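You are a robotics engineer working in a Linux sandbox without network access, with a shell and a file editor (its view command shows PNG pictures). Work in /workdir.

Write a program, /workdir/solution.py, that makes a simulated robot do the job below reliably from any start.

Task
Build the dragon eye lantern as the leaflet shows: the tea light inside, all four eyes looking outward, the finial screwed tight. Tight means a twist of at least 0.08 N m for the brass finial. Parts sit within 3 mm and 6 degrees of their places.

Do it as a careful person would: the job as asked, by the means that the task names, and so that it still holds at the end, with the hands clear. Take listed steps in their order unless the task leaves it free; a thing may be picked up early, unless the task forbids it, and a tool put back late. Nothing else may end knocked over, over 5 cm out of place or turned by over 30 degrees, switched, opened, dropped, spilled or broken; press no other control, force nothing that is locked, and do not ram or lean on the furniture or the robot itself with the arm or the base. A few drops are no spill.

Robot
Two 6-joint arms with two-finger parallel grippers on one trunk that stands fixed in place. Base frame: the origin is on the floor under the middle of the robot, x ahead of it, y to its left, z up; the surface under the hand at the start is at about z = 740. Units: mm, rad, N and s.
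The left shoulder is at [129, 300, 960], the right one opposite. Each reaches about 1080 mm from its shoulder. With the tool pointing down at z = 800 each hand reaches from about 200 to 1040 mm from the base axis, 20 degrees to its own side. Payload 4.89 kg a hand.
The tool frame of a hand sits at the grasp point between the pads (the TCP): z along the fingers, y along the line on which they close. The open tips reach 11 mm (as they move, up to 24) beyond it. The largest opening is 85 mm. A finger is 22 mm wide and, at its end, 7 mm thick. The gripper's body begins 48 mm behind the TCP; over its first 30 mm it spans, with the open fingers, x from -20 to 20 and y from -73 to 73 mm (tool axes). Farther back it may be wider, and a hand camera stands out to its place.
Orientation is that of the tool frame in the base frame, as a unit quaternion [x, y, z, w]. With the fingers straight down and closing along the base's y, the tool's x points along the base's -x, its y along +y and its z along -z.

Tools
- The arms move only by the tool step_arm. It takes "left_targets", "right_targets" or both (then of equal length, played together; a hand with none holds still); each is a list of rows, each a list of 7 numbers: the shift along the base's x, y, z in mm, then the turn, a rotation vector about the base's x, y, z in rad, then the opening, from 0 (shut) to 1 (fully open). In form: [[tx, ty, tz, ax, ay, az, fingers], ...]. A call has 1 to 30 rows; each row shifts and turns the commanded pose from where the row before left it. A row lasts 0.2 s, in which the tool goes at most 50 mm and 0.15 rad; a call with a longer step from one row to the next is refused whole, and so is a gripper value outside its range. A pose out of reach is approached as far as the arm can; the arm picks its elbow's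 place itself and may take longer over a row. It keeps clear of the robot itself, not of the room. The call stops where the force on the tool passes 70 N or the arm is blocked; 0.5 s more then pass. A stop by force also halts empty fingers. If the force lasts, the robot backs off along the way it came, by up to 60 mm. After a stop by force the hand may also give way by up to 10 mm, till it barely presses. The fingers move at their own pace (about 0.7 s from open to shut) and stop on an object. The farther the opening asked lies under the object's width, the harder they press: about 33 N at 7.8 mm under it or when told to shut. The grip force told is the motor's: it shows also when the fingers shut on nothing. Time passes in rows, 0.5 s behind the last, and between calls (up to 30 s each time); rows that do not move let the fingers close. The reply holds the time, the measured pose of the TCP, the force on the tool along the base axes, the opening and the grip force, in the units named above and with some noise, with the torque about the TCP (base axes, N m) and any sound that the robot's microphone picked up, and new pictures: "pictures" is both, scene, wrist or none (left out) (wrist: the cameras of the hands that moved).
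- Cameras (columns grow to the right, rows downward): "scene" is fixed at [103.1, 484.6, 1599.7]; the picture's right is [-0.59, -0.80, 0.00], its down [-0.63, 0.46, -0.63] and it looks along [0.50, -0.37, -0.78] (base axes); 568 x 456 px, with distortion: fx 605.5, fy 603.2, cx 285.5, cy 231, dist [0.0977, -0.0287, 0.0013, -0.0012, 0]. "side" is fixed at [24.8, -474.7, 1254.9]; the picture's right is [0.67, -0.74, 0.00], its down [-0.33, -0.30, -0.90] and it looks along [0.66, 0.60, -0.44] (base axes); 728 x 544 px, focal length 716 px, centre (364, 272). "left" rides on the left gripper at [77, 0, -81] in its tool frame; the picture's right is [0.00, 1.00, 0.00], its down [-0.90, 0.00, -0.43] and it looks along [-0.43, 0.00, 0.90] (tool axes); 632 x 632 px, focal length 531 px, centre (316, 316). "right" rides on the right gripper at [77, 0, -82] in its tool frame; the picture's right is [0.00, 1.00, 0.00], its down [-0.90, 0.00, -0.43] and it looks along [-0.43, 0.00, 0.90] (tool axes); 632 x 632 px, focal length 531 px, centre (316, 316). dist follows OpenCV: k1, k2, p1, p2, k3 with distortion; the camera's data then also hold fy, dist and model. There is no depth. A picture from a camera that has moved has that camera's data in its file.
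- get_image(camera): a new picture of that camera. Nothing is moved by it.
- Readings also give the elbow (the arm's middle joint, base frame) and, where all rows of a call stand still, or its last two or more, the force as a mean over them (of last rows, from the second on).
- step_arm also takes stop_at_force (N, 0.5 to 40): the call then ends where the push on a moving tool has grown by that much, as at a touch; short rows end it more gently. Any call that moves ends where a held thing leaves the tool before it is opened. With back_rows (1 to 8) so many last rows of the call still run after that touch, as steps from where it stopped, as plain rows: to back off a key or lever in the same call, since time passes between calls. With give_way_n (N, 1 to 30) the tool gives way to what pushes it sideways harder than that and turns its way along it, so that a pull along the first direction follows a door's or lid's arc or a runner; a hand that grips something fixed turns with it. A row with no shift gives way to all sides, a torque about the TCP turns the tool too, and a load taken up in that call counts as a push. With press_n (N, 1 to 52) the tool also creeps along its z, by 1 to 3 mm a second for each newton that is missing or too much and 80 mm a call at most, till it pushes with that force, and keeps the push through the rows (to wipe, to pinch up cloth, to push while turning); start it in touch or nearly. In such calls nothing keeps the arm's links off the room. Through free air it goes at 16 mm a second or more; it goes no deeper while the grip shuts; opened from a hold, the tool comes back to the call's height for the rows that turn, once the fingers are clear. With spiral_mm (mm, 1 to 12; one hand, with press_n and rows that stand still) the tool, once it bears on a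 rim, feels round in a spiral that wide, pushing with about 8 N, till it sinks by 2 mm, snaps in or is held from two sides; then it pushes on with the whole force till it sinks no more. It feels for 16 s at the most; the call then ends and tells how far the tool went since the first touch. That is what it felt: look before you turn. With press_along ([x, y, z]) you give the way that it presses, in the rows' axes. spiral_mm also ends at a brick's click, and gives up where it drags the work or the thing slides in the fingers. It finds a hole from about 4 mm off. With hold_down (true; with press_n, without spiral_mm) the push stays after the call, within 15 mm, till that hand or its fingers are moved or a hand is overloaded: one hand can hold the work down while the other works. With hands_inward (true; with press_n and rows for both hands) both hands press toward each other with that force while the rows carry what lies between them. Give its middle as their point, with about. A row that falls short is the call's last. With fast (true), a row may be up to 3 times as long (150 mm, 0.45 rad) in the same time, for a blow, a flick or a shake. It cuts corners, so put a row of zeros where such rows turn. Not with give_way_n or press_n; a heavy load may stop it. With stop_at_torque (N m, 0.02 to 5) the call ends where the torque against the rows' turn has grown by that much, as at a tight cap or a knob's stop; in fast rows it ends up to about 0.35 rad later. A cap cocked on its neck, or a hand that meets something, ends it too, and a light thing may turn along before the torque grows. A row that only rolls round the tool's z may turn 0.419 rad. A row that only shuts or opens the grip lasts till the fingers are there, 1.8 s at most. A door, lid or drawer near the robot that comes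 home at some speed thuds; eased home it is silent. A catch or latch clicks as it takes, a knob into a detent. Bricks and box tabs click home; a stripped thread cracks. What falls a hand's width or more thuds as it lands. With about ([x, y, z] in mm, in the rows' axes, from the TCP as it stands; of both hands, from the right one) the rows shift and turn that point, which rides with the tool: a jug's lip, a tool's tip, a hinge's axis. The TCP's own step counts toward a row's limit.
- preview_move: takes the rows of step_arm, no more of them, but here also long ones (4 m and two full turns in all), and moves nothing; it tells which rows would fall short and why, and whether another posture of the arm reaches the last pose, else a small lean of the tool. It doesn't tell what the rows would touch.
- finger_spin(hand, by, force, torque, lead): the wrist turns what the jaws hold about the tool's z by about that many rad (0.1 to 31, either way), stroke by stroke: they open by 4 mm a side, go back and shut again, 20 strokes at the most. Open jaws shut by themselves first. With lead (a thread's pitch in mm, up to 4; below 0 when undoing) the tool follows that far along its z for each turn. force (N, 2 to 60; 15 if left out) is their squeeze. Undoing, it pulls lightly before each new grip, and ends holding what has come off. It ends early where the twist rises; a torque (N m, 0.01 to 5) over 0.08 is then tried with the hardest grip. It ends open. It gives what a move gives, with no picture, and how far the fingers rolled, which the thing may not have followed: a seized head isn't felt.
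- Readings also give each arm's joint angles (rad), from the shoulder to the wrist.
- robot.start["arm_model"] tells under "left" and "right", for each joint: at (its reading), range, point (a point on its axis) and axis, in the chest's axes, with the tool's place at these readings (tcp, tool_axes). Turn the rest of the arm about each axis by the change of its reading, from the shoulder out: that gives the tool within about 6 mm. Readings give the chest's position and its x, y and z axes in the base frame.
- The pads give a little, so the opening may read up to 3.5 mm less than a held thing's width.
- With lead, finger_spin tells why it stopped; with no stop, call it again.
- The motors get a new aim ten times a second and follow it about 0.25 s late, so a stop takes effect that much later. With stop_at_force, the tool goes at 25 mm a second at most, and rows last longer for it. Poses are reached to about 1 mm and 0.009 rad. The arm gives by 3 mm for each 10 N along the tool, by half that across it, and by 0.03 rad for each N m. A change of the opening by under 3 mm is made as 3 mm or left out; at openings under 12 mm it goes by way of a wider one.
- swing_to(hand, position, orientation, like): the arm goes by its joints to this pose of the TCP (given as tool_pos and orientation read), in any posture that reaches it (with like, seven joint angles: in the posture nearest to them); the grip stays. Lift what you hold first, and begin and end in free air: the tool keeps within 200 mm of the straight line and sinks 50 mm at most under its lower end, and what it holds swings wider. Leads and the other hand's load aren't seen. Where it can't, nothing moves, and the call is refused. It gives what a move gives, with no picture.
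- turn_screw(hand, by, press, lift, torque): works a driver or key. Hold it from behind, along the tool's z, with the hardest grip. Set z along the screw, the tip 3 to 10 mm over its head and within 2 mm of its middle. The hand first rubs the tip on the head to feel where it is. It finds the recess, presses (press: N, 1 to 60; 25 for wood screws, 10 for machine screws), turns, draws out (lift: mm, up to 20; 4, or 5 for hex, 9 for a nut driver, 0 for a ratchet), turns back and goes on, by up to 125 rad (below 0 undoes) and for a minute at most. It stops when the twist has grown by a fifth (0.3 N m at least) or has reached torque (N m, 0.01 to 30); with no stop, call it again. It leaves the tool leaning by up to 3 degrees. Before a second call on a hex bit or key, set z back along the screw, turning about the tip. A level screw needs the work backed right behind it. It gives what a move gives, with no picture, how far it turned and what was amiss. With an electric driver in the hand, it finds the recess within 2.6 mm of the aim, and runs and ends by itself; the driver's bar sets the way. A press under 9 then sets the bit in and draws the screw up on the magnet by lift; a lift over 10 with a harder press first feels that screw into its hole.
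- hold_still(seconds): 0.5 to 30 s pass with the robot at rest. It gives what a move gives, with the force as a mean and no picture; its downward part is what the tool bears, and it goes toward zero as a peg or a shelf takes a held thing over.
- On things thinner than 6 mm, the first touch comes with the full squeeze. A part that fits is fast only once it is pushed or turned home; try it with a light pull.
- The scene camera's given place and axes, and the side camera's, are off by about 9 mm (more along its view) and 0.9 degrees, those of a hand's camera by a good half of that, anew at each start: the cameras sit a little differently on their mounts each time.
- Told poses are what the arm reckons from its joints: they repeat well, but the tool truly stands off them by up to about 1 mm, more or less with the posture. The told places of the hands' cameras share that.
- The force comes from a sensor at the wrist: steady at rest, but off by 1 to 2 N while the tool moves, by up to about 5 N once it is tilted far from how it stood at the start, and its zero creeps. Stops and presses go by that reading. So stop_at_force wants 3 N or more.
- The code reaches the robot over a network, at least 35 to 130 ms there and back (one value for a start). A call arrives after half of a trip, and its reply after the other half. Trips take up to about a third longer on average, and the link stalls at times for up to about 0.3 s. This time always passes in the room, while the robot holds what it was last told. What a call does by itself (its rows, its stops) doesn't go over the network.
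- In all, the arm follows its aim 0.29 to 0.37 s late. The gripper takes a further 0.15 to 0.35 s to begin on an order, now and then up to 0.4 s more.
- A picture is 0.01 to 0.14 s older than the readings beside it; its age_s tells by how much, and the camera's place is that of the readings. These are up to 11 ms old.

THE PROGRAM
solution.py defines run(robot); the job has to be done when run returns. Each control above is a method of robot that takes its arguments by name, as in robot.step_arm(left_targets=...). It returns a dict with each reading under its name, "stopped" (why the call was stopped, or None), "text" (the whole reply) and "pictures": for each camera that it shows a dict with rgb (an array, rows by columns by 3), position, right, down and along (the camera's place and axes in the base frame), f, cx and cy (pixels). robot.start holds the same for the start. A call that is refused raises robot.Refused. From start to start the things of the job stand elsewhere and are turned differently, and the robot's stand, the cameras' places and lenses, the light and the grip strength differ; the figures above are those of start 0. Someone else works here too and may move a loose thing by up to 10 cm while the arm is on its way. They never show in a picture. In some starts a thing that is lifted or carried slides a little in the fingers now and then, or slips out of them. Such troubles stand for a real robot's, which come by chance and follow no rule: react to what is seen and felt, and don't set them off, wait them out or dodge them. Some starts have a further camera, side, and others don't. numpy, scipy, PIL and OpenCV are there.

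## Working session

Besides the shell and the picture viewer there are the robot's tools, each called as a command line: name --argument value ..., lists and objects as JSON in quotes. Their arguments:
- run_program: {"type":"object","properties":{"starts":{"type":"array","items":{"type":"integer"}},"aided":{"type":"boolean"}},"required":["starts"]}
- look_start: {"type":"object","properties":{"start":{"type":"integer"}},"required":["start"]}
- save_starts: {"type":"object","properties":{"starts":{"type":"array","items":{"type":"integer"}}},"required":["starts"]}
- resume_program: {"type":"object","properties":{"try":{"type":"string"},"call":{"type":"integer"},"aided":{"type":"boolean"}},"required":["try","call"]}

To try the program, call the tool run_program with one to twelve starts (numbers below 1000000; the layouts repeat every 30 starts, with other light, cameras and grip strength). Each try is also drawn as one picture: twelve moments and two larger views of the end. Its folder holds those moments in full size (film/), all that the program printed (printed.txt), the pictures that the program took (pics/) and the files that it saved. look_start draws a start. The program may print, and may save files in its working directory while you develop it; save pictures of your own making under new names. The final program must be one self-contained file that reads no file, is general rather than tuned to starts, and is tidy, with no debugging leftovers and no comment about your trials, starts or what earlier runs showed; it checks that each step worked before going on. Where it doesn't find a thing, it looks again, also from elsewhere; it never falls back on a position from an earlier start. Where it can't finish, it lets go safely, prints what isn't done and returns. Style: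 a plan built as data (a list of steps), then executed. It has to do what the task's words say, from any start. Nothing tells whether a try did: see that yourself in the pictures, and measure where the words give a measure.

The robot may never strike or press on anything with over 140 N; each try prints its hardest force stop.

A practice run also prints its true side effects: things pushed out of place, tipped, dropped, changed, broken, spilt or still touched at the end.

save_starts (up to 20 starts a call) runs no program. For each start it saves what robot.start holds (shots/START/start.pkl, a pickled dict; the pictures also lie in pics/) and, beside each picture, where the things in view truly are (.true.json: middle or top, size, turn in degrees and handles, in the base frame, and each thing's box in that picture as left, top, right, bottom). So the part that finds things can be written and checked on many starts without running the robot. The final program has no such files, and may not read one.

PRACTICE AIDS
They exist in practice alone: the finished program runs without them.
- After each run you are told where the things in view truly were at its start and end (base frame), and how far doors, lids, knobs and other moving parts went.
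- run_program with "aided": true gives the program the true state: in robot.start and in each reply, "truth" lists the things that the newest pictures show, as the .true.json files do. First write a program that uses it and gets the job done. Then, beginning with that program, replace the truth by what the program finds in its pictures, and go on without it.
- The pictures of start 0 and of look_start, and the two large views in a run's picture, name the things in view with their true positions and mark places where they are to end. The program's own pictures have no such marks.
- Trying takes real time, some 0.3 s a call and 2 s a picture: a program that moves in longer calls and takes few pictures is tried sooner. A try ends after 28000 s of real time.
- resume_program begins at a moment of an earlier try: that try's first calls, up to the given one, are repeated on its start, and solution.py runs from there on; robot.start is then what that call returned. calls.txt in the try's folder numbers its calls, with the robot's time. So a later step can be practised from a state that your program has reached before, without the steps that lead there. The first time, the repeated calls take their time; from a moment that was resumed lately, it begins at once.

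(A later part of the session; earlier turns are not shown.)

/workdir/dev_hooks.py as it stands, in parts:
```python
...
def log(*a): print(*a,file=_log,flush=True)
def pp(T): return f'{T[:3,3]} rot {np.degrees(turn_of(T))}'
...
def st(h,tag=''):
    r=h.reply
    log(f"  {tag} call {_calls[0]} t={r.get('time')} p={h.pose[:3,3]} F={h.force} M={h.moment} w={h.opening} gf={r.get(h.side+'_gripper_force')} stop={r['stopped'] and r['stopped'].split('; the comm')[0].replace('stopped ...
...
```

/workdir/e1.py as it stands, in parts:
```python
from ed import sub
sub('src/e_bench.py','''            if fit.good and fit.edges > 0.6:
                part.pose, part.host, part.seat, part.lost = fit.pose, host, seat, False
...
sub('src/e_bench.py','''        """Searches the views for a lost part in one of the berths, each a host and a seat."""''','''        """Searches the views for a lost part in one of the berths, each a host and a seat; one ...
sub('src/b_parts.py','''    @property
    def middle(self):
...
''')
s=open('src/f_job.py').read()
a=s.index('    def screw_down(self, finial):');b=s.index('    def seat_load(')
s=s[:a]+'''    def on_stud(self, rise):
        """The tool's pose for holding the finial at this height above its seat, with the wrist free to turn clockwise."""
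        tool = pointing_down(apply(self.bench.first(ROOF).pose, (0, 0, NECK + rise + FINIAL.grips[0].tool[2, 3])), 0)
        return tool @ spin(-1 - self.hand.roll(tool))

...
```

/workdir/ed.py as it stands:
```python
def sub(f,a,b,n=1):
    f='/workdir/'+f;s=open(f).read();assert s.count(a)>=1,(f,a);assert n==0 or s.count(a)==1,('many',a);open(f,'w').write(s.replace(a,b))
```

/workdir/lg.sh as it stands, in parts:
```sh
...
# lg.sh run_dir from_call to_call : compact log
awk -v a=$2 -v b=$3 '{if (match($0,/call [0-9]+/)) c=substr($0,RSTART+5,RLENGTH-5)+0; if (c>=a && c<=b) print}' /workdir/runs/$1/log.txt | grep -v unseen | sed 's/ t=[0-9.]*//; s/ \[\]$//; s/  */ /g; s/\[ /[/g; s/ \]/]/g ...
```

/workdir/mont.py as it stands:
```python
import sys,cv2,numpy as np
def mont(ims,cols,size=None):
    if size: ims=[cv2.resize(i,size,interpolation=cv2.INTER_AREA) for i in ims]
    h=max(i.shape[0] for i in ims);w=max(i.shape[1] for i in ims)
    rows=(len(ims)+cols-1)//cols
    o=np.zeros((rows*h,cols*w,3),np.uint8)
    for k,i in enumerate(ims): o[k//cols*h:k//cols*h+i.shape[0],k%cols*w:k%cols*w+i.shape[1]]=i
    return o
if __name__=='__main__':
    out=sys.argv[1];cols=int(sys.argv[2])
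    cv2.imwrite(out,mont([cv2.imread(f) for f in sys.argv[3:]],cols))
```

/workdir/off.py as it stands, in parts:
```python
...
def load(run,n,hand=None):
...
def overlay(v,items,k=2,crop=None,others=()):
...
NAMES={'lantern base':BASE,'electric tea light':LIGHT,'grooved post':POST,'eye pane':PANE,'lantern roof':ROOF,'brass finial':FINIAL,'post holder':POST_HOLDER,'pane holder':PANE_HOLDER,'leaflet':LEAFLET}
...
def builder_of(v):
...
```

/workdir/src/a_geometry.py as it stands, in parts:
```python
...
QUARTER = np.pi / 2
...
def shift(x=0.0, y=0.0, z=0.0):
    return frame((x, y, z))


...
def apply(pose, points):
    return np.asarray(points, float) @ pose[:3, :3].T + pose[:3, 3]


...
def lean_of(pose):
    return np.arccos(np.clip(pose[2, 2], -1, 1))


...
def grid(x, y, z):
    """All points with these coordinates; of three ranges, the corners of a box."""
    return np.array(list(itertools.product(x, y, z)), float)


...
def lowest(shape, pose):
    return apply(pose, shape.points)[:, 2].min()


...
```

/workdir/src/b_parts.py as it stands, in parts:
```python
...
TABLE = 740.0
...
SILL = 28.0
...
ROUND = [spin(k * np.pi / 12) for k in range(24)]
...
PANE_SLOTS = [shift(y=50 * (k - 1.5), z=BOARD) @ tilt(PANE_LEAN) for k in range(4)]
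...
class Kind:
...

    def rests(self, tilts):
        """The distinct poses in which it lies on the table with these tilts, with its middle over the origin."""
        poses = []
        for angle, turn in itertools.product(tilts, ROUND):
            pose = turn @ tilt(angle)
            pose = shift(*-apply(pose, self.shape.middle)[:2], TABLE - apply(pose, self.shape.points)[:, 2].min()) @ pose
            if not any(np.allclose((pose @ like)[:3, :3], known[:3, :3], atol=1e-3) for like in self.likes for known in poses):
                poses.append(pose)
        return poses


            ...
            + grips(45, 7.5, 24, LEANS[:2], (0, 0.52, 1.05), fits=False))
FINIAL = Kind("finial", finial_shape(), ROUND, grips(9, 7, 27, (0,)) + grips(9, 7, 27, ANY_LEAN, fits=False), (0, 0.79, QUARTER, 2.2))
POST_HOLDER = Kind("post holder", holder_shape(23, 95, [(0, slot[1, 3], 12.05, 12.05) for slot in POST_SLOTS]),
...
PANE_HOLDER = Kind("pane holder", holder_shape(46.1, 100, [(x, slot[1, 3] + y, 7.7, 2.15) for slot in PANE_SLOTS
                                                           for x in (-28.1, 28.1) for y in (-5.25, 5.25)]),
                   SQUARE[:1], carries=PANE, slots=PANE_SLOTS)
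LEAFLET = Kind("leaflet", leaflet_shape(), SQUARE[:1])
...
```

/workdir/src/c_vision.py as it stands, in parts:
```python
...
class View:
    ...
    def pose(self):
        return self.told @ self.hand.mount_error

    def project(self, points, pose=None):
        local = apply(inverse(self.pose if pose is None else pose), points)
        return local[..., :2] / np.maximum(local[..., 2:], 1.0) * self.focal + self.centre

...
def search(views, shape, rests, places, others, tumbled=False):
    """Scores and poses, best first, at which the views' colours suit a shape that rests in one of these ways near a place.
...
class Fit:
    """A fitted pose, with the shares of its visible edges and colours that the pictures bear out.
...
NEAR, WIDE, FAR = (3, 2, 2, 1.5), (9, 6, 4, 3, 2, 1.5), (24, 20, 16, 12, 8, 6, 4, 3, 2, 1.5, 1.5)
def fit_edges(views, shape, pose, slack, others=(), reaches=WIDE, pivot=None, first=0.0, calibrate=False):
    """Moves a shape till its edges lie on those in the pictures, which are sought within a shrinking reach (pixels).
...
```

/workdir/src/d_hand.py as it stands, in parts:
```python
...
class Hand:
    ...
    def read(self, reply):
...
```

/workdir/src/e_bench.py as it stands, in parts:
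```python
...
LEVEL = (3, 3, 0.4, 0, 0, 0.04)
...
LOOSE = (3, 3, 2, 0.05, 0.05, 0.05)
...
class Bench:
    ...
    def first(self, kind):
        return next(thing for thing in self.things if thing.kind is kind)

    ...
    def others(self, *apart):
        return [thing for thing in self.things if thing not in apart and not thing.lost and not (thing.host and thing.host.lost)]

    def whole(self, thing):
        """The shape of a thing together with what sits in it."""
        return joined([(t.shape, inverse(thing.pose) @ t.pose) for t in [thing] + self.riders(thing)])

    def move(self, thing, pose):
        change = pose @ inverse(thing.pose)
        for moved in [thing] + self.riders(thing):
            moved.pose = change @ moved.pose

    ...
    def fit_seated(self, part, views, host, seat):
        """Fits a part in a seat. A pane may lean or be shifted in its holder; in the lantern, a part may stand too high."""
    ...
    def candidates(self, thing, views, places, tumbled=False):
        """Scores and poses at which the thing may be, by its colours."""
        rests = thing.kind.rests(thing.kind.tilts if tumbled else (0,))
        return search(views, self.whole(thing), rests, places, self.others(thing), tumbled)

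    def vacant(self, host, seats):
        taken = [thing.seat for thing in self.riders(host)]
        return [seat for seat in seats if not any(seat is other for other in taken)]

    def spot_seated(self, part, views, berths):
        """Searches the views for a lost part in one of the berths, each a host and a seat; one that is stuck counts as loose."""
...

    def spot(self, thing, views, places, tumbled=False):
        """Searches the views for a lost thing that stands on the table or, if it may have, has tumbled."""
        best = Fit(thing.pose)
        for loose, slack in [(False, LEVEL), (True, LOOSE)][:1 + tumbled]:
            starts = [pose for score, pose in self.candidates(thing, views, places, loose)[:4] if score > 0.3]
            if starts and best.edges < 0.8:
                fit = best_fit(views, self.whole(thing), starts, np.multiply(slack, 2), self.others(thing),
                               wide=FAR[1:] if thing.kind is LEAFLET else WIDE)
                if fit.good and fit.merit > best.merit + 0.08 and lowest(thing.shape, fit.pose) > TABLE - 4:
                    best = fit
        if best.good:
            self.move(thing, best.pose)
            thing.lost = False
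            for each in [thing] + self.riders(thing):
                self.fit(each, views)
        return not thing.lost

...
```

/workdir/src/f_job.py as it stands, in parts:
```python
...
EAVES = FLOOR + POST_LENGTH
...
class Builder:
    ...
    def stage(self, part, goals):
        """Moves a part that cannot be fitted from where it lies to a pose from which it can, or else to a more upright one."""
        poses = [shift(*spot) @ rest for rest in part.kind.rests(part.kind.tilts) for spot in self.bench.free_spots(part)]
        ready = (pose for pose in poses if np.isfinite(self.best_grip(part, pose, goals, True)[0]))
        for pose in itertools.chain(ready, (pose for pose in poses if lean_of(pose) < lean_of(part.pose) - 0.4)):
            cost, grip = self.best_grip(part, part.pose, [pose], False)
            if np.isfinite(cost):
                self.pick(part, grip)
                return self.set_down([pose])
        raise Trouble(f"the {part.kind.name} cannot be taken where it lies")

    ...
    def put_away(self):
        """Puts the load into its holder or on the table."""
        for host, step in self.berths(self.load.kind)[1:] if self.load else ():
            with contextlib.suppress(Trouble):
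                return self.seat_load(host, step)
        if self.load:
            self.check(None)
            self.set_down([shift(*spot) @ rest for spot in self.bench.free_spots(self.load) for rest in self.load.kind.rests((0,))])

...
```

```bash
cd /workdir && cat > t_find.py <<'EOF'
# dev-only: replays the first three views of each FIND
exec(open('off.py').read())
import re,multiprocessing as mp
last=[None];_bf=best_fit
def best_fit(*a,**k):
    last[0]=_bf(*a,**k);return last[0]
def episodes(pat):
    out=[]
    for R in sorted(glob.glob('/workdir/runs/'+pat)):
        L=open(R+'/log.txt').read().split('\n');kind=None;ns=[];cnt={}
        for l in L:
            if l.startswith('FIND'): kind=l[5:];ns=[]
            m=re.match(r'\s+look (\d+)',l)
            if m and kind: ns.append(int(m[1]))
            if kind and l.strip().startswith('seated'):
                cnt[kind]=cnt.get(kind,0)+1
                if cnt[kind]<=MAXN.get(kind,1): out.append((R,kind,ns))
                kind=None
    return out
MAXN={'finial':7}
def setup(R,kind,ns):
    v0=load(R,ns[0]);vs=[load(R,n,v0.hand) for n in ns];b=builder_of(v0)
    th=[t for t in b.bench.things if t.lost and t.kind.name==kind][0]
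    T={tuple(t['centre']):t for v in vs for t in v.d['truth'] if NAMES.get(t['name']) is th.kind}.values()
    T=[t for t in T if all(np.linalg.norm(t['centre']-o.middle)>9 for o in b.bench.others() if o.kind is th.kind)]
    return b,th,vs,T
def job(a):
    b,th,vs,T=setup(*a);t0=time.time();point=th.middle
    places=grid((-98,0,98),(-98,0,98),(0,))+point*(1,1,0)
    berths=[(h,s) for h,st in b.berths(th.kind) for s in b.bench.vacant(h,st.seats)]
    r='seated' if b.bench.spot_seated(th,vs,berths) else 'spot' if b.bench.spot(th,vs,places,bool(th.kind.grips)) else 'NONE'
    f=fit_edges(vs,th.shape,th.pose,np.multiply(LOOSE,.01),b.bench.others(th),(1.5,))
    return f"{a[0][-11:]} {a[1]} {a[2]} {r} e{f.edges:.2f} f{f.flanks:.2f} c{f.colours:.2f} tilt {np.degrees(lean_of(th.pose)):.0f} | true "+' '.join(f"{t['centre']} tilt {t['tilt']} d={np.linalg.norm(t['centre']-th.middle):.1f}" for t in T)+f' {time.time()-t0:.0f}s'
if __name__=='__main__':
    E=[e for p in sys.argv[1].split(',') for e in episodes(p) if len(sys.argv)<3 or e[1].split()[-1] in sys.argv[2]]
    with mp.Pool(2) as P:
        for r in P.imap(job,E): print(r,flush=True)
EOF
export OMP_NUM_THREADS=1; time python t_find.py '031_*'
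```

```text
031_start32 post [24, 25, 26] spot e0.96 f0.81 c0.99 tilt 90 | true [539.0, 95.0, 748.0] tilt 90 d=0.6 8s
031_start32 roof [66, 67, 68] NONE e0.26 f0.02 c0.21 tilt 0 | true [698.0, -80.0, 765.0] tilt 136 d=219.2 7s
031_start33 post [27, 28, 29] NONE e0.21 f0.00 c0.08 tilt 0 | true [600.0, 155.0, 776.0] tilt 90 d=148.9 10s
031_start33 pane [251, 252, 253] NONE e0.22 f0.04 c0.44 tilt 6 | true [539.0, 363.0, 793.0] tilt 6 d=115.8 8s
031_start34 post [25, 26, 27] spot e0.90 f0.67 c0.98 tilt 89 | true [469.0, 93.0, 748.0] tilt 90 d=0.4 8s
031_start35 finial [72, 73, 74] spot e0.66 f0.60 c0.83 tilt 0 | true [397.0, 200.0, 750.0] tilt 125 d=8.1 7s
031_start35 finial [77, 78, 79] spot e0.56 f0.44 c0.83 tilt 0 | true [397.0, 200.0, 750.0] tilt 125 d=7.6 8s
031_start35 finial [82, 83, 84] spot e0.59 f0.49 c0.86 tilt 0 | true [397.0, 200.0, 750.0] tilt 125 d=7.7 8s
031_start35 finial [90, 91, 92] spot e0.54 f0.31 c0.87 tilt 46 | true [769.0, 456.0, 749.0] tilt 124 d=9.2 7s
031_start35 finial [95, 96, 97] spot e0.56 f0.24 c0.85 tilt 92 | true [769.0, 456.0, 749.0] tilt 124 d=10.2 7s
031_start35 finial [99, 100, 101] spot e0.57 f0.30 c0.88 tilt 46 | true [769.0, 456.0, 749.0] tilt 124 d=7.6 7s
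031_start36 tea light [14, 15, 16] spot e0.83 f0.74 c0.95 tilt 0 | true [491.0, -158.0, 761.0] tilt 0 d=1.1 4s
031_start36 post [40, 41, 42] spot e0.87 f0.75 c0.97 tilt 91 | true [656.0, 54.0, 748.0] tilt 90 d=2.1 8s
031_start36 pane [69, 70, 71] spot e0.84 f0.71 c0.99 tilt 89 | true [604.0, 243.0, 746.0] tilt 90 d=0.9 8s
031_start36 roof [87, 88, 89] spot e0.64 f0.42 c0.96 tilt 0 | true [602.0, -123.0, 774.0] tilt 2 d=2.0 6s
031_start36 finial [99, 100, 101] spot e0.55 f0.42 c0.83 tilt 40 | true [480.0, 435.0, 750.0] tilt 125 d=12.2 7s
031_start36 finial [104, 105, 106] spot e0.75 f0.51 c0.91 tilt 124 | true [480.0, 435.0, 750.0] tilt 125 d=1.1 7s
031_start37 pane [39, 40, 41] seated e0.65 f0.37 c0.69 tilt 5 | true [556.0, 313.0, 793.0] tilt 6 d=6.0 2s
031_start37 roof [88, 89, 90] spot e0.78 f0.52 c0.98 tilt 0 | true [638.0, -234.0, 772.0] tilt 0 d=0.6 4s
031_start39 post [37, 38, 39] spot e0.89 f0.69 c0.80 tilt 0 | true [567.0, 101.0, 790.0] tilt 0 d=0.2 7s
031_start39 roof [68, 69, 70] NONE e0.23 f0.05 c0.75 tilt 1 | true [511.0, 135.0, 880.0] tilt 8 d=23.9 6s
real	1m13.580s
user	2m24.162s
sys	0m0.354s
```

```bash
cd /workdir && cat > t2.py <<'EOF'
import sys;sys.argv=['x'];__name__='x'
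exec(open('t_find.py').read())
ims=[]
for e in [e for e in episodes('031_start3[56]') if e[1]=='finial'][0:8:3]:
    b,th,vs,T=setup(*e);t=T[0];res=[]
    for rest in FINIAL.rests((2.17,)):
        p=shift(*t['centre'][:2])@rest
        f=fit_edges(vs,th.shape,p,np.multiply(LOOSE,2),b.bench.others(th));res.append(f)
    res.sort(key=lambda f:-f.merit)
    print([f'{f.merit:.2f} e{f.edges:.2f} f{f.flanks:.2f} {np.degrees(lean_of(f.pose)):.0f} {np.linalg.norm(apply(f.pose,th.shape.middle)-t["centre"]):.1f}' for f in res[:6]])
    places=grid((-98,0,98),(-98,0,98),(0,))+th.middle*(1,1,0)
    print([f'{s:.2f} {np.degrees(lean_of(p)):.0f} {np.linalg.norm(apply(p,th.shape.middle)-t["centre"]):.1f} {lowest(th.shape,p)-740:.0f}' for s,p in b.bench.candidates(th,vs,places,True)])
    for v in vs:
        c=v.project(np.array(t['centre'])).astype(int);ims.append(overlay(v,[(th.shape,res[0].pose)],k=6,crop=(c[0]-35,c[1]-35,c[0]+35,c[1]+35)))
cv2.imwrite('v/a.png',mont(ims,3))
EOF
python t2.py
```

```text
Traceback (most recent call last):
  File "/workdir/t2.py", line 2, in <module>
    exec(open('t_find.py').read())
    ~~~~^^^^^^^^^^^^^^^^^^^^^^^^^^
  File "<string>", line 2, in <module>
  File "<string>", line 3, in <module>
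  File "<string>", line 130, in <module>
AttributeError: 'NoneType' object has no attribute '__dict__'. Did you mean: '__dir__'?
```

View /workdir/v/a.png

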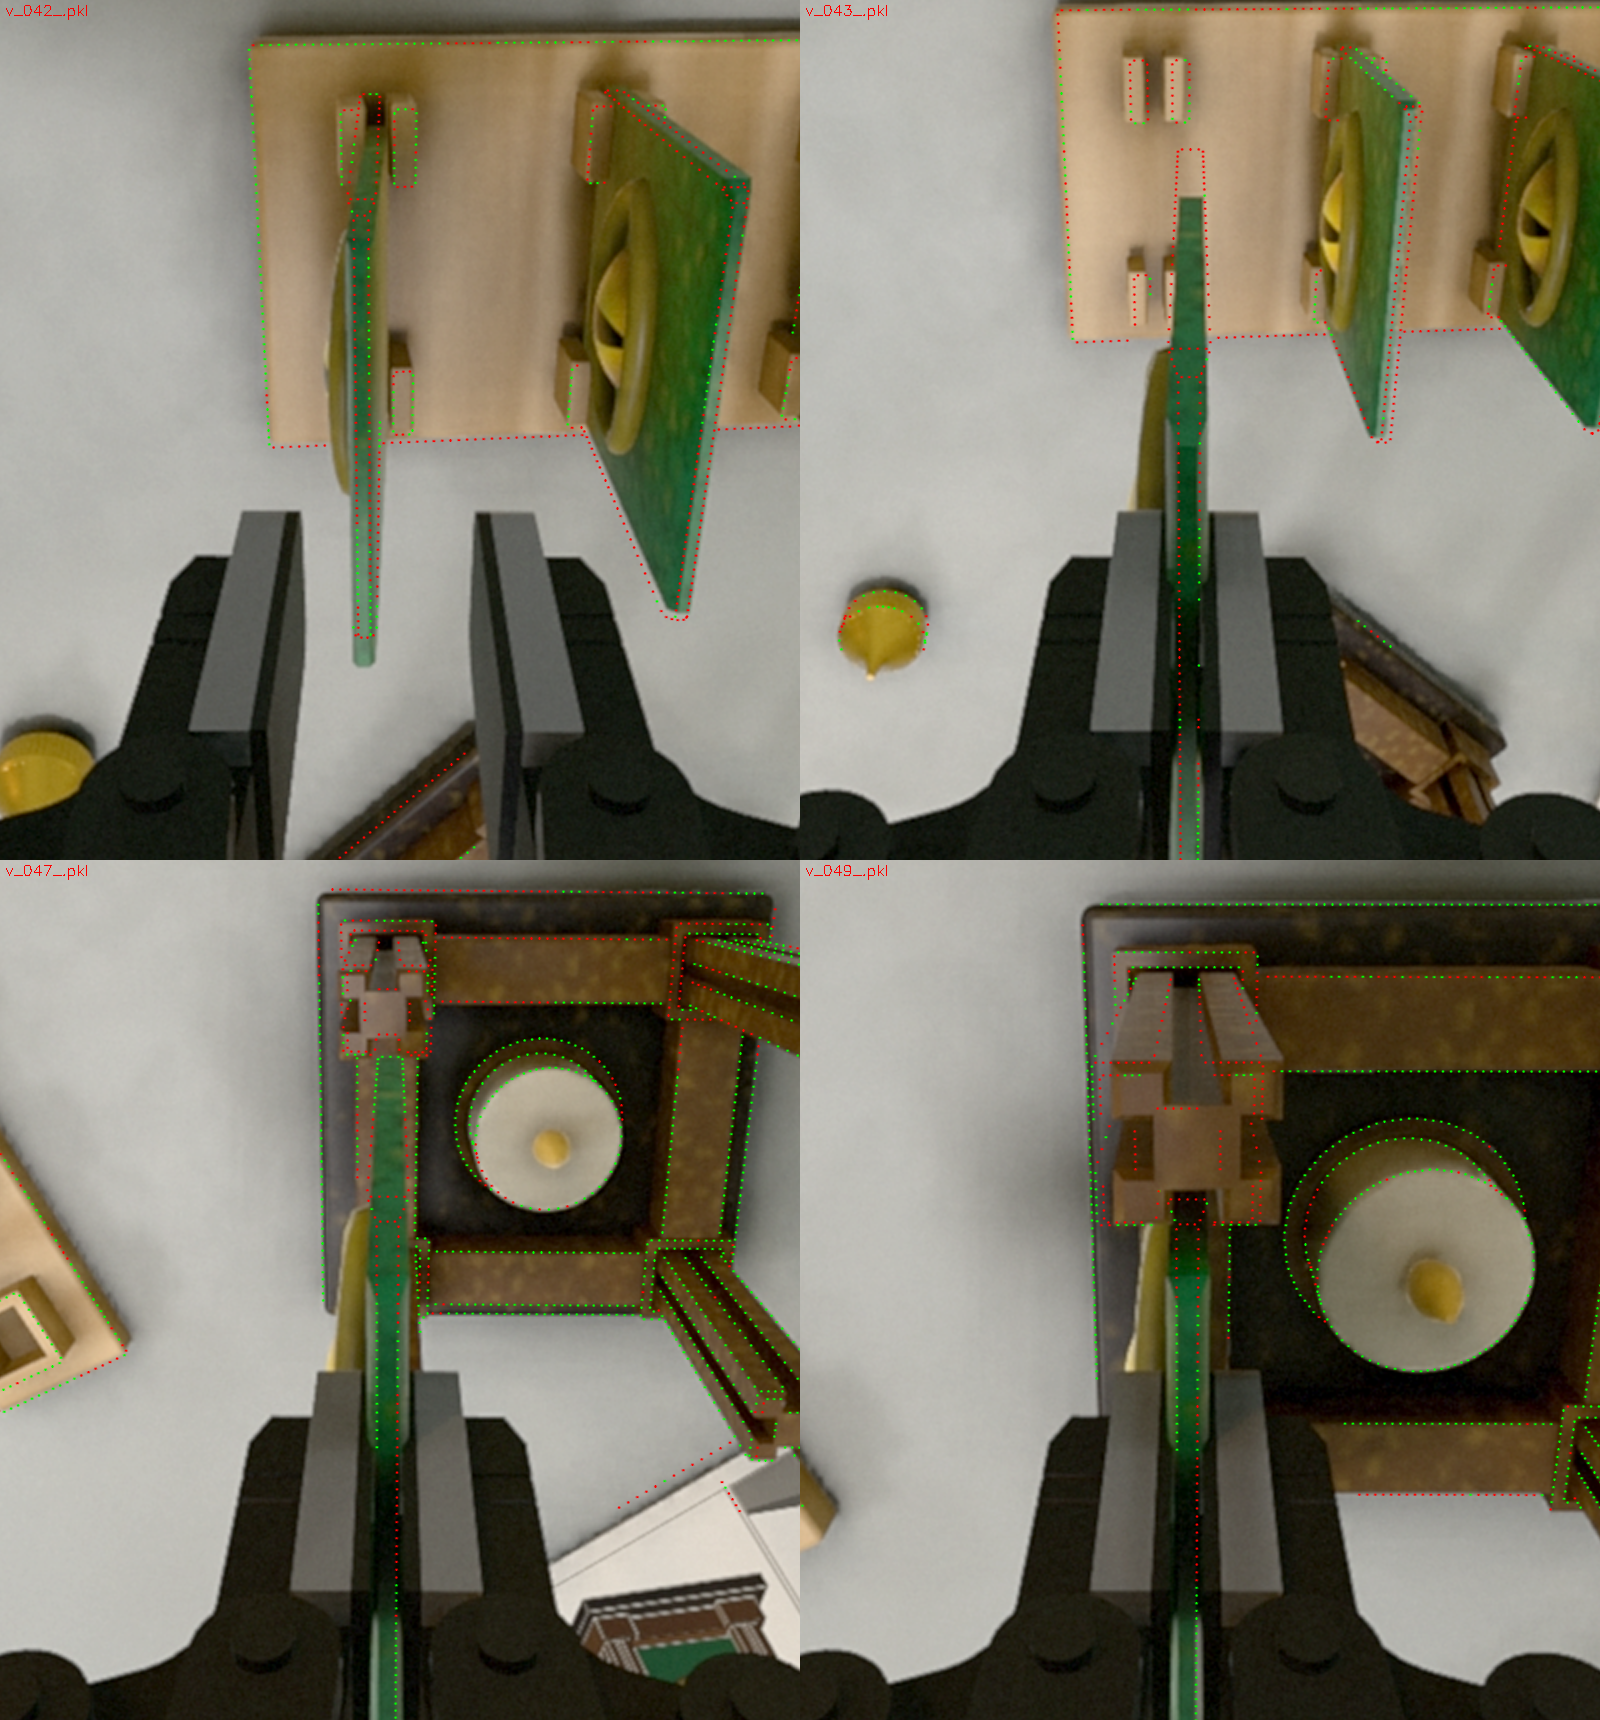

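```bash
cd /workdir && sed -i "s/^import sys;sys.argv.*//; s/exec(open('t_find.py').read())/exec(open('t_find.py').read().split('if __name__')[0])/" t2.py && sed -i 's/k=6/k=4/' t2.py && python t2.py
```

```text
['1.77 e0.73 f0.59 124 1.9', '1.44 e0.62 f0.41 126 1.8', '1.32 e0.54 f0.34 126 3.9', '1.25 e0.49 f0.31 125 3.0', '1.10 e0.44 f0.28 124 3.1', '1.05 e0.38 f0.27 125 2.5']
['2.26 88 1.4 -3', '2.25 81 6.0 -1', '2.20 32 7.0 -2', '2.20 131 3.6 -3', '2.19 97 8.2 2', '2.15 56 3.3 -8', '2.10 129 3.5 -1', '2.09 45 2.7 -5', '2.04 122 10.0 -1', '1.85 129 11.2 -1']
['1.68 e0.71 f0.53 124 2.1', '1.64 e0.68 f0.52 123 1.9', '1.09 e0.46 f0.23 123 2.2', '1.06 e0.44 f0.22 124 2.2', '1.05 e0.45 f0.21 124 2.9', '0.99 e0.51 f0.17 124 1.6']
['2.29 45 9.1 -2', '2.24 97 10.6 -2', '2.23 44 9.0 -2', '2.22 90 8.4 -7', '2.21 89 4.3 -4', '2.18 49 9.9 -3', '2.15 44 10.0 1', '2.14 91 9.0 -6', '2.11 46 7.7 -2', '2.08 125 8.9 0']
['1.76 e0.81 f0.50 124 0.5', '1.59 e0.75 f0.43 124 0.7', '1.05 e0.43 f0.21 124 2.4', '1.05 e0.41 f0.22 124 1.6', '0.94 e0.38 f0.15 124 2.8', '0.94 e0.41 f0.15 124 1.4']
['1.75 127 3.1 -2', '1.61 94 1.0 -3', '1.56 40 7.5 -0', '1.54 42 11.1 -2', '1.52 128 6.6 3', '1.52 137 6.8 -6', '1.50 89 2.6 -1', '1.50 39 5.5 -2', '1.49 41 13.6 3', '1.48 119 5.6 1']
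```

View /workdir/v/a.png

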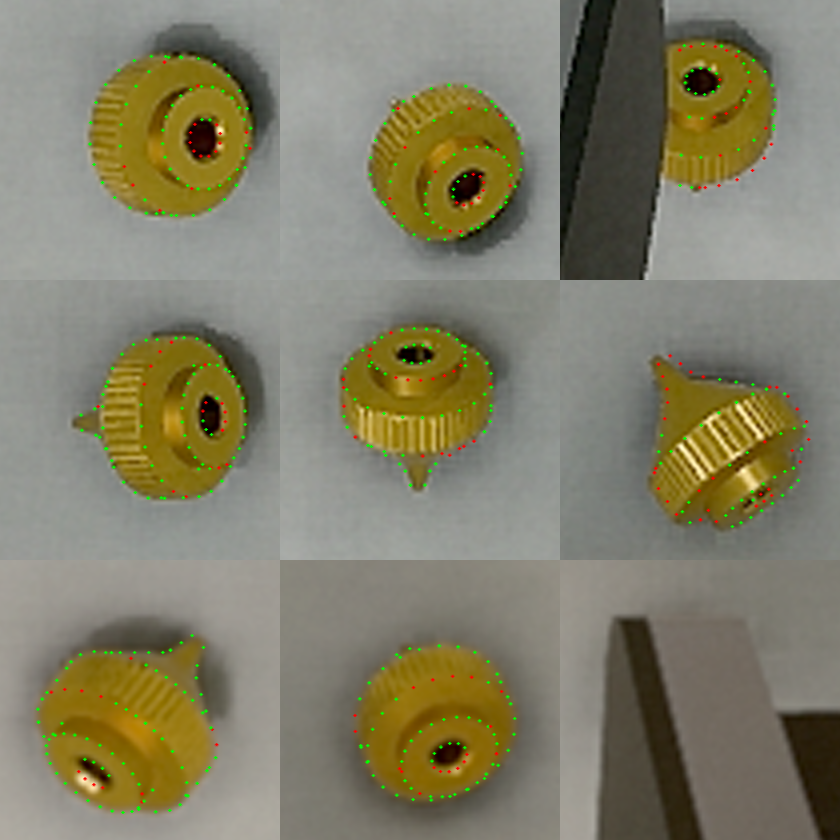

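```bash
cd /workdir && cp -r src src_031 && python - <<'EOF'
from ed import sub
s=open('src/e_bench.py').read()
a=s.index('    def spot(self, thing');b=s.index('        if best.good:\n            self.move(thing, best.pose)')
s=s[:a]+'''    def guesses(self, thing, views, places, tumbled):
        """Sets of poses at which a lost thing may be: upright, lying on the table, or lying on something else."""
        def likely(height, lying):
            return [pose for score, pose in self.candidates(thing, views, places + height * Z, lying) if score > 0.3]

        yield likely(0, False)[:4], LEVEL
        if tumbled:
            poses, centre = likely(0, True), thing.shape.points.mean(0)
            yield poses, LOOSE
            yield [shift(*apply(pose - rest, centre)[:2]) @ rest for pose in poses[:1] for rest in thing.kind.rests()], LOOSE
            for height in SILL, (SILL + EAVES) / 2, EAVES:
                yield likely(height, True), LOOSE

    def spot(self, thing, views, places, tumbled=False):
        """Searches the views for a lost thing near the places."""
        best, wide = Fit(thing.pose), FAR[1:] if thing.kind is LEAFLET else WIDE
        for starts, slack in self.guesses(thing, views, places, tumbled):
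            if starts:
                fit = best_fit(views, self.whole(thing), starts, np.multiply(slack, 2), self.others(thing), wide=wide)
                if fit.good and fit.merit > best.merit + 0.08 and lowest(thing.shape, fit.pose) > TABLE - 4:
                    best = fit
            if best.edges > 0.8:
                break
'''+s[b:]
open('src/e_bench.py','w').write(s)
sub('src/e_bench.py','''        rests = thing.kind.rests(thing.kind.tilts if tumbled else (0,))
        return search(views, self.whole(thing), rests, places, self.others(thing), tumbled)''','''        return search(views, self.whole(thing), thing.kind.rests(upright=not tumbled), places, self.others(thing), tumbled)''')
sub('src/b_parts.py','''    def rests(self, tilts):
        """The distinct poses in which it lies on the table with these tilts, with its middle over the origin."""
        poses = []
        for angle, turn in itertools.product(tilts, ROUND):''','''    def rests(self, upright=False):
        """The distinct poses in which it stands or lies on the table, with its middle over the origin."""
        poses = []
        for angle, turn in itertools.product((0,) if upright else self.tilts, ROUND):''')
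sub('src/f_job.py','part.kind.rests(part.kind.tilts)','part.kind.rests()')
sub('src/f_job.py','self.load.kind.rests((0,))','self.load.kind.rests(upright=True)')
sub('src/b_parts.py','(0, 0.79, QUARTER, 2.2)','(0, 0.79, QUARTER, 2.17)')
sub('t_find.py','''            if kind and l.strip().startswith('seated'):
                cnt[kind]=cnt.get(kind,0)+1
                if cnt[kind]<=MAXN.get(kind,1): out.append((R,kind,ns))
                kind=None''','''            if kind and l.strip().startswith('seated'):
                cnt[kind]=cnt.get(kind,0)+1
                if cnt[kind]<=MAXN.get(kind,NMAX) or 'True' in l: out.append((R,kind,ns[-3:]))
                ns=[]''')
sub('t_find.py',"MAXN={'finial':7}","MAXN={'finial':7};NMAX=4")
sub('t_find.py',"point=th.middle","point=vs[0].pose[:3,3]+350*vs[0].pose[:3,2]")
sub('t_find.py',"    f=fit_edges(vs,th.shape,th.pose,np.multiply(LOOSE,.01),b.bench.others(th),(1.5,))","    f=fit_edges(vs,th.shape,th.pose,np.multiply(LOOSE,.3),b.bench.others(th),(1.5,))")
sub('t_find.py',"{r} e{f.edges:.2f}","{r} m{f.merit:.2f} n{f.samples} e{f.edges:.2f}")
EOF
export OMP_NUM_THREADS=1; time python t_find.py '031_*' | sed 's/031_start//; s/\.0\([],]\)/\1/g'
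```

```text
32 post [24, 25, 26] spot m2.23 n693 e0.96 f0.79 c0.99 tilt 90 | true [539, 95, 748] tilt 90 d=0.6 7s
32 roof [66, 67, 68] NONE m0.38 n979 e0.25 f0.02 c0.21 tilt 0 | true [698, -80, 765] tilt 136 d=219.2 19s
32 roof [75, 76, 77] NONE m0.44 n189 e0.31 f0.05 c0.18 tilt 0 | true [698, -80, 765] tilt 136 d=219.2 18s
32 roof [78, 79] NONE m0.00 n0 e0.00 f0.00 c0.00 tilt 0 | true [698, -80, 765] tilt 136 d=219.2 11s
32 roof [80, 81, 82] spot m0.94 n572 e0.43 f0.17 c0.67 tilt 7 | true [698, -80, 765] tilt 136 d=119.9 20s
33 post [27, 28, 29] spot m2.00 n763 e0.94 f0.58 c0.99 tilt 90 | true [600, 155, 776] tilt 90 d=0.8 8s
33 post [36, 37, 38] NONE m0.00 n0 e0.00 f0.00 c0.00 tilt 0 | true [600, 155, 776] tilt 90 d=148.9 21s
33 post [39, 40, 41] NONE m0.00 n0 e0.00 f0.00 c0.00 tilt 0 | true [600, 155, 776] tilt 90 d=148.9 22s
33 post [42, 43, 44] spot m1.39 n394 e0.58 f0.34 c0.99 tilt 13 | true [600, 155, 776] tilt 90 d=445.7 19s
33 post [117, 118, 119] seated m1.19 n89 e0.69 f0.01 c0.97 tilt 2 | true [600, 155, 776] tilt 90 d=70.4 2s
33 pane [251, 252, 253] NONE m0.49 n223 e0.29 f0.02 c0.44 tilt 6 | true [539, 363, 793] tilt 6 d=115.8 14s
33 pane [260, 261, 262] NONE m0.61 n221 e0.38 f0.06 c0.46 tilt 6 | true [539, 363, 793] tilt 6 d=115.8 15s
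34 post [25, 26, 27] spot m2.00 n673 e0.90 f0.62 c0.98 tilt 89 | true [469, 93, 748] tilt 90 d=0.4 7s
35 finial [72, 73, 74] spot m1.79 n217 e0.74 f0.60 c0.86 tilt 124 | true [397, 200, 750] tilt 125 d=1.9 32s
35 finial [77, 78, 79] spot m1.90 n250 e0.81 f0.64 c0.88 tilt 125 | true [397, 200, 750] tilt 125 d=1.1 13s
35 finial [82, 83, 84] spot m1.99 n250 e0.85 f0.69 c0.89 tilt 125 | true [397, 200, 750] tilt 125 d=1.2 12s
35 finial [90, 91, 92] spot m1.70 n240 e0.74 f0.53 c0.86 tilt 124 | true [769, 456, 749] tilt 124 d=2.2 30s
35 finial [95, 96, 97] spot m1.64 n238 e0.72 f0.49 c0.89 tilt 123 | true [769, 456, 749] tilt 124 d=3.1 30s
35 finial [99, 100, 101] spot m1.76 n237 e0.76 f0.56 c0.88 tilt 124 | true [769, 456, 749] tilt 124 d=2.4 28s
36 tea light [14, 15, 16] spot m2.08 n205 e0.84 f0.76 c0.96 tilt 0 | true [491, -158, 761] tilt 0 d=1.1 1s
36 post [40, 41, 42] spot m1.92 n537 e0.79 f0.65 c0.97 tilt 90 | true [656, 54, 748] tilt 90 d=2.5 9s
36 pane [69, 70, 71] spot m2.03 n448 e0.84 f0.71 c0.99 tilt 89 | true [604, 243, 746] tilt 90 d=0.9 10s
36 pane [81, 82, 83] seated m1.81 n260 e0.88 f0.49 c0.88 tilt 0 | true [512, 128, 809] tilt 180 d=0.9 4s
36 roof [87, 88, 89] spot m1.63 n832 e0.70 f0.47 c0.95 tilt 2 | true [602, -123, 774] tilt 2 d=1.8 25s
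36 finial [99, 100, 101] spot m1.81 n175 e0.83 f0.52 c0.89 tilt 124 | true [480, 435, 750] tilt 125 d=0.5 14s
36 finial [104, 105, 106] spot m1.69 n254 e0.72 f0.50 c0.93 tilt 124 | true [480, 435, 750] tilt 125 d=1.2 32s
37 pane [39, 40, 41] seated m1.17 n251 e0.66 f0.25 c0.69 tilt 5 | true [556, 313, 793] tilt 6 d=6.0 2s
37 roof [88, 89, 90] spot m1.88 n826 e0.77 f0.60 c0.98 tilt 0 | true [638, -234, 772] tilt 0 d=0.6 15s
39 post [37, 38, 39] spot m2.03 n240 e0.89 f0.73 c0.81 tilt 0 | true [567, 101, 790] tilt 0 d=0.2 5s
39 roof [68, 69, 70] spot m1.83 n956 e0.81 f0.56 c0.93 tilt 9 | true [511, 135, 880] tilt 8 d=1.0 19s
39 roof [77, 78, 79] spot m1.86 n956 e0.80 f0.57 c0.96 tilt 9 | true [511, 135, 880] tilt 8 d=1.1 21s
39 roof [86, 87, 88] spot m1.77 n968 e0.78 f0.52 c0.96 tilt 9 | true [511, 135, 880] tilt 8 d=1.0 25s
39 roof [95, 96, 97] spot m1.78 n964 e0.78 f0.53 c0.96 tilt 9 | true [511, 135, 880] tilt 8 d=1.0 21s
real	4m26.473s
user	8m44.925s
sys	0m0.430s
```

```bash
cd /workdir && grep -B22 -A6 "TROUBLE the pane slipped" runs/031_start33/log.txt | sed 's/ t=[0-9.]*//; s/  */ /g' | cut -c1-170 | tail -19; cat > t2.py <<'EOF'
exec(open('t_find.py').read().split('if __name__')[0])
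b,th,vs,T=setup('/workdir/runs/031_start33','pane',[251,252,253])
H=b.bench.first(PANE_HOLDER);print(T,pp(H.pose))
ims=[]
for seat in b.bench.vacant(H,PANE_SLOTS):
    f=b.bench.fit_seated(th,vs,H,seat);print(f.merit,f.edges,f.colours,pp(f.pose),pp(H.pose@seat))
    if not ims: ims=[overlay(v,[(th.shape,f.pose)],k=1) for v in vs]
cv2.imwrite('v/a.png',mont(ims,3))
EOF
python t2.py
```

```text
 grip 12 call 847 p=[541.5 360.2 838.8] F=[0.6 0.2 0.6] M=[-0.04 0.08 0.03] w=12.1 gf=0.1 stop=None []
 grip 85.0 call 850 p=[541.4 360.4 892.5] F=[ 0.4 -0.5 0.2] M=[0.05 0.05 0.02] w=85.0 gf=0.0 stop=None []
 look 249 call 851 at [541.34 359.98 892.32] rot [ 2.49 -2.54 -93.37]
 fit pane holder n378 e0.87 t0.88 c0.97 [ 0.27 -0.2 -0.06] [ 0. 0. -0.]
 fit pane n169 e0.80 t0.73 c0.72 [ 0.62 -0.75 0.28] [ 0.17 -3.11 0.21]
== call 851 cpu=318
PICK pane [546.55 360.58 750.77] rot [ 4.95 -4.67 -92.94] grip [ 0. 0. 88.5] rot [0. 0. 0.]
 look 250 call 853 at [536.85 360.26 893.5 ] rot [ 5.1 -4.49 -92.81]
 fit pane holder n399 e0.83 t0.82 c0.98 [-0.17 0.1 0.06] [0. 0. 0.01]
 fit pane n166 e0.71 t0.58 c0.74 [ 0.24 -1.3 0.13] [-0.18 -2.79 0.06]
 grip -5.0 call 857 p=[537.7 360.7 838.8] F=[ 1. -0.1 0.2] M=[ 0.02 0.06 -0.07] w=3.9 gf=41.4 stop=None []
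 MOVE off [-0.28 -0.19 -0.27] [ 0. -0.04 0.16] call 859 p=[537. 360.5 955.9] F=[ 0.6 -0.1 -0.1] M=[-0.02 0.07 0. ] w=0.0 gf=35.5 stop=row 4 : the held thing left the tool
TROUBLE the pane slipped out of the fingers n166 e0.71 t0.58 c0.74
 grip 12 call 860 p=[537.1 360.5 956.1] F=[ 0.4 -0.1 0. ] M=[-0.02 0.04 0.01] w=12.1 gf=0.1 stop=None []
FIND pane
 look 251 call 863 at [466.19 360.39 993.8 ] rot [-0.23 0.06 -0.13]
 look 252 call 865 at [ 551.09 392.2 1030.41] rot [-15.03 22.42 67.72]
 look 253 call 867 at [ 550.84 329.97 1030.3 ] rot [ 15.14 22.15 -67.5 ]
 seated pane False None
[{'name': 'eye pane', 'centre': [539.0, 363.0, 793.0], 'size': [75.0, 11.0, 83.0], 'yaw': -93.0, 'tilt': 6, 'foot_top_z': [751.0, 835.0]}] [620.64 357.21 738.55] rot [ -0.    -0.   -93.23]
1.4093312245185676 0.5786716 0.720754716981132 [545.27 361.56 750.67] rot [  3.03  -4.17 -93.44] [545.75 361.43 750.55] rot [  2.29  -2.42 -93.2 ]
0.4951125258026161 0.3929857 0.028846153846153848 [595.17 358.71 750.5 ] rot [  1.03  -1.59 -93.16] [595.67 358.61 750.55] rot [  2.29  -2.42 -93.2 ]
```

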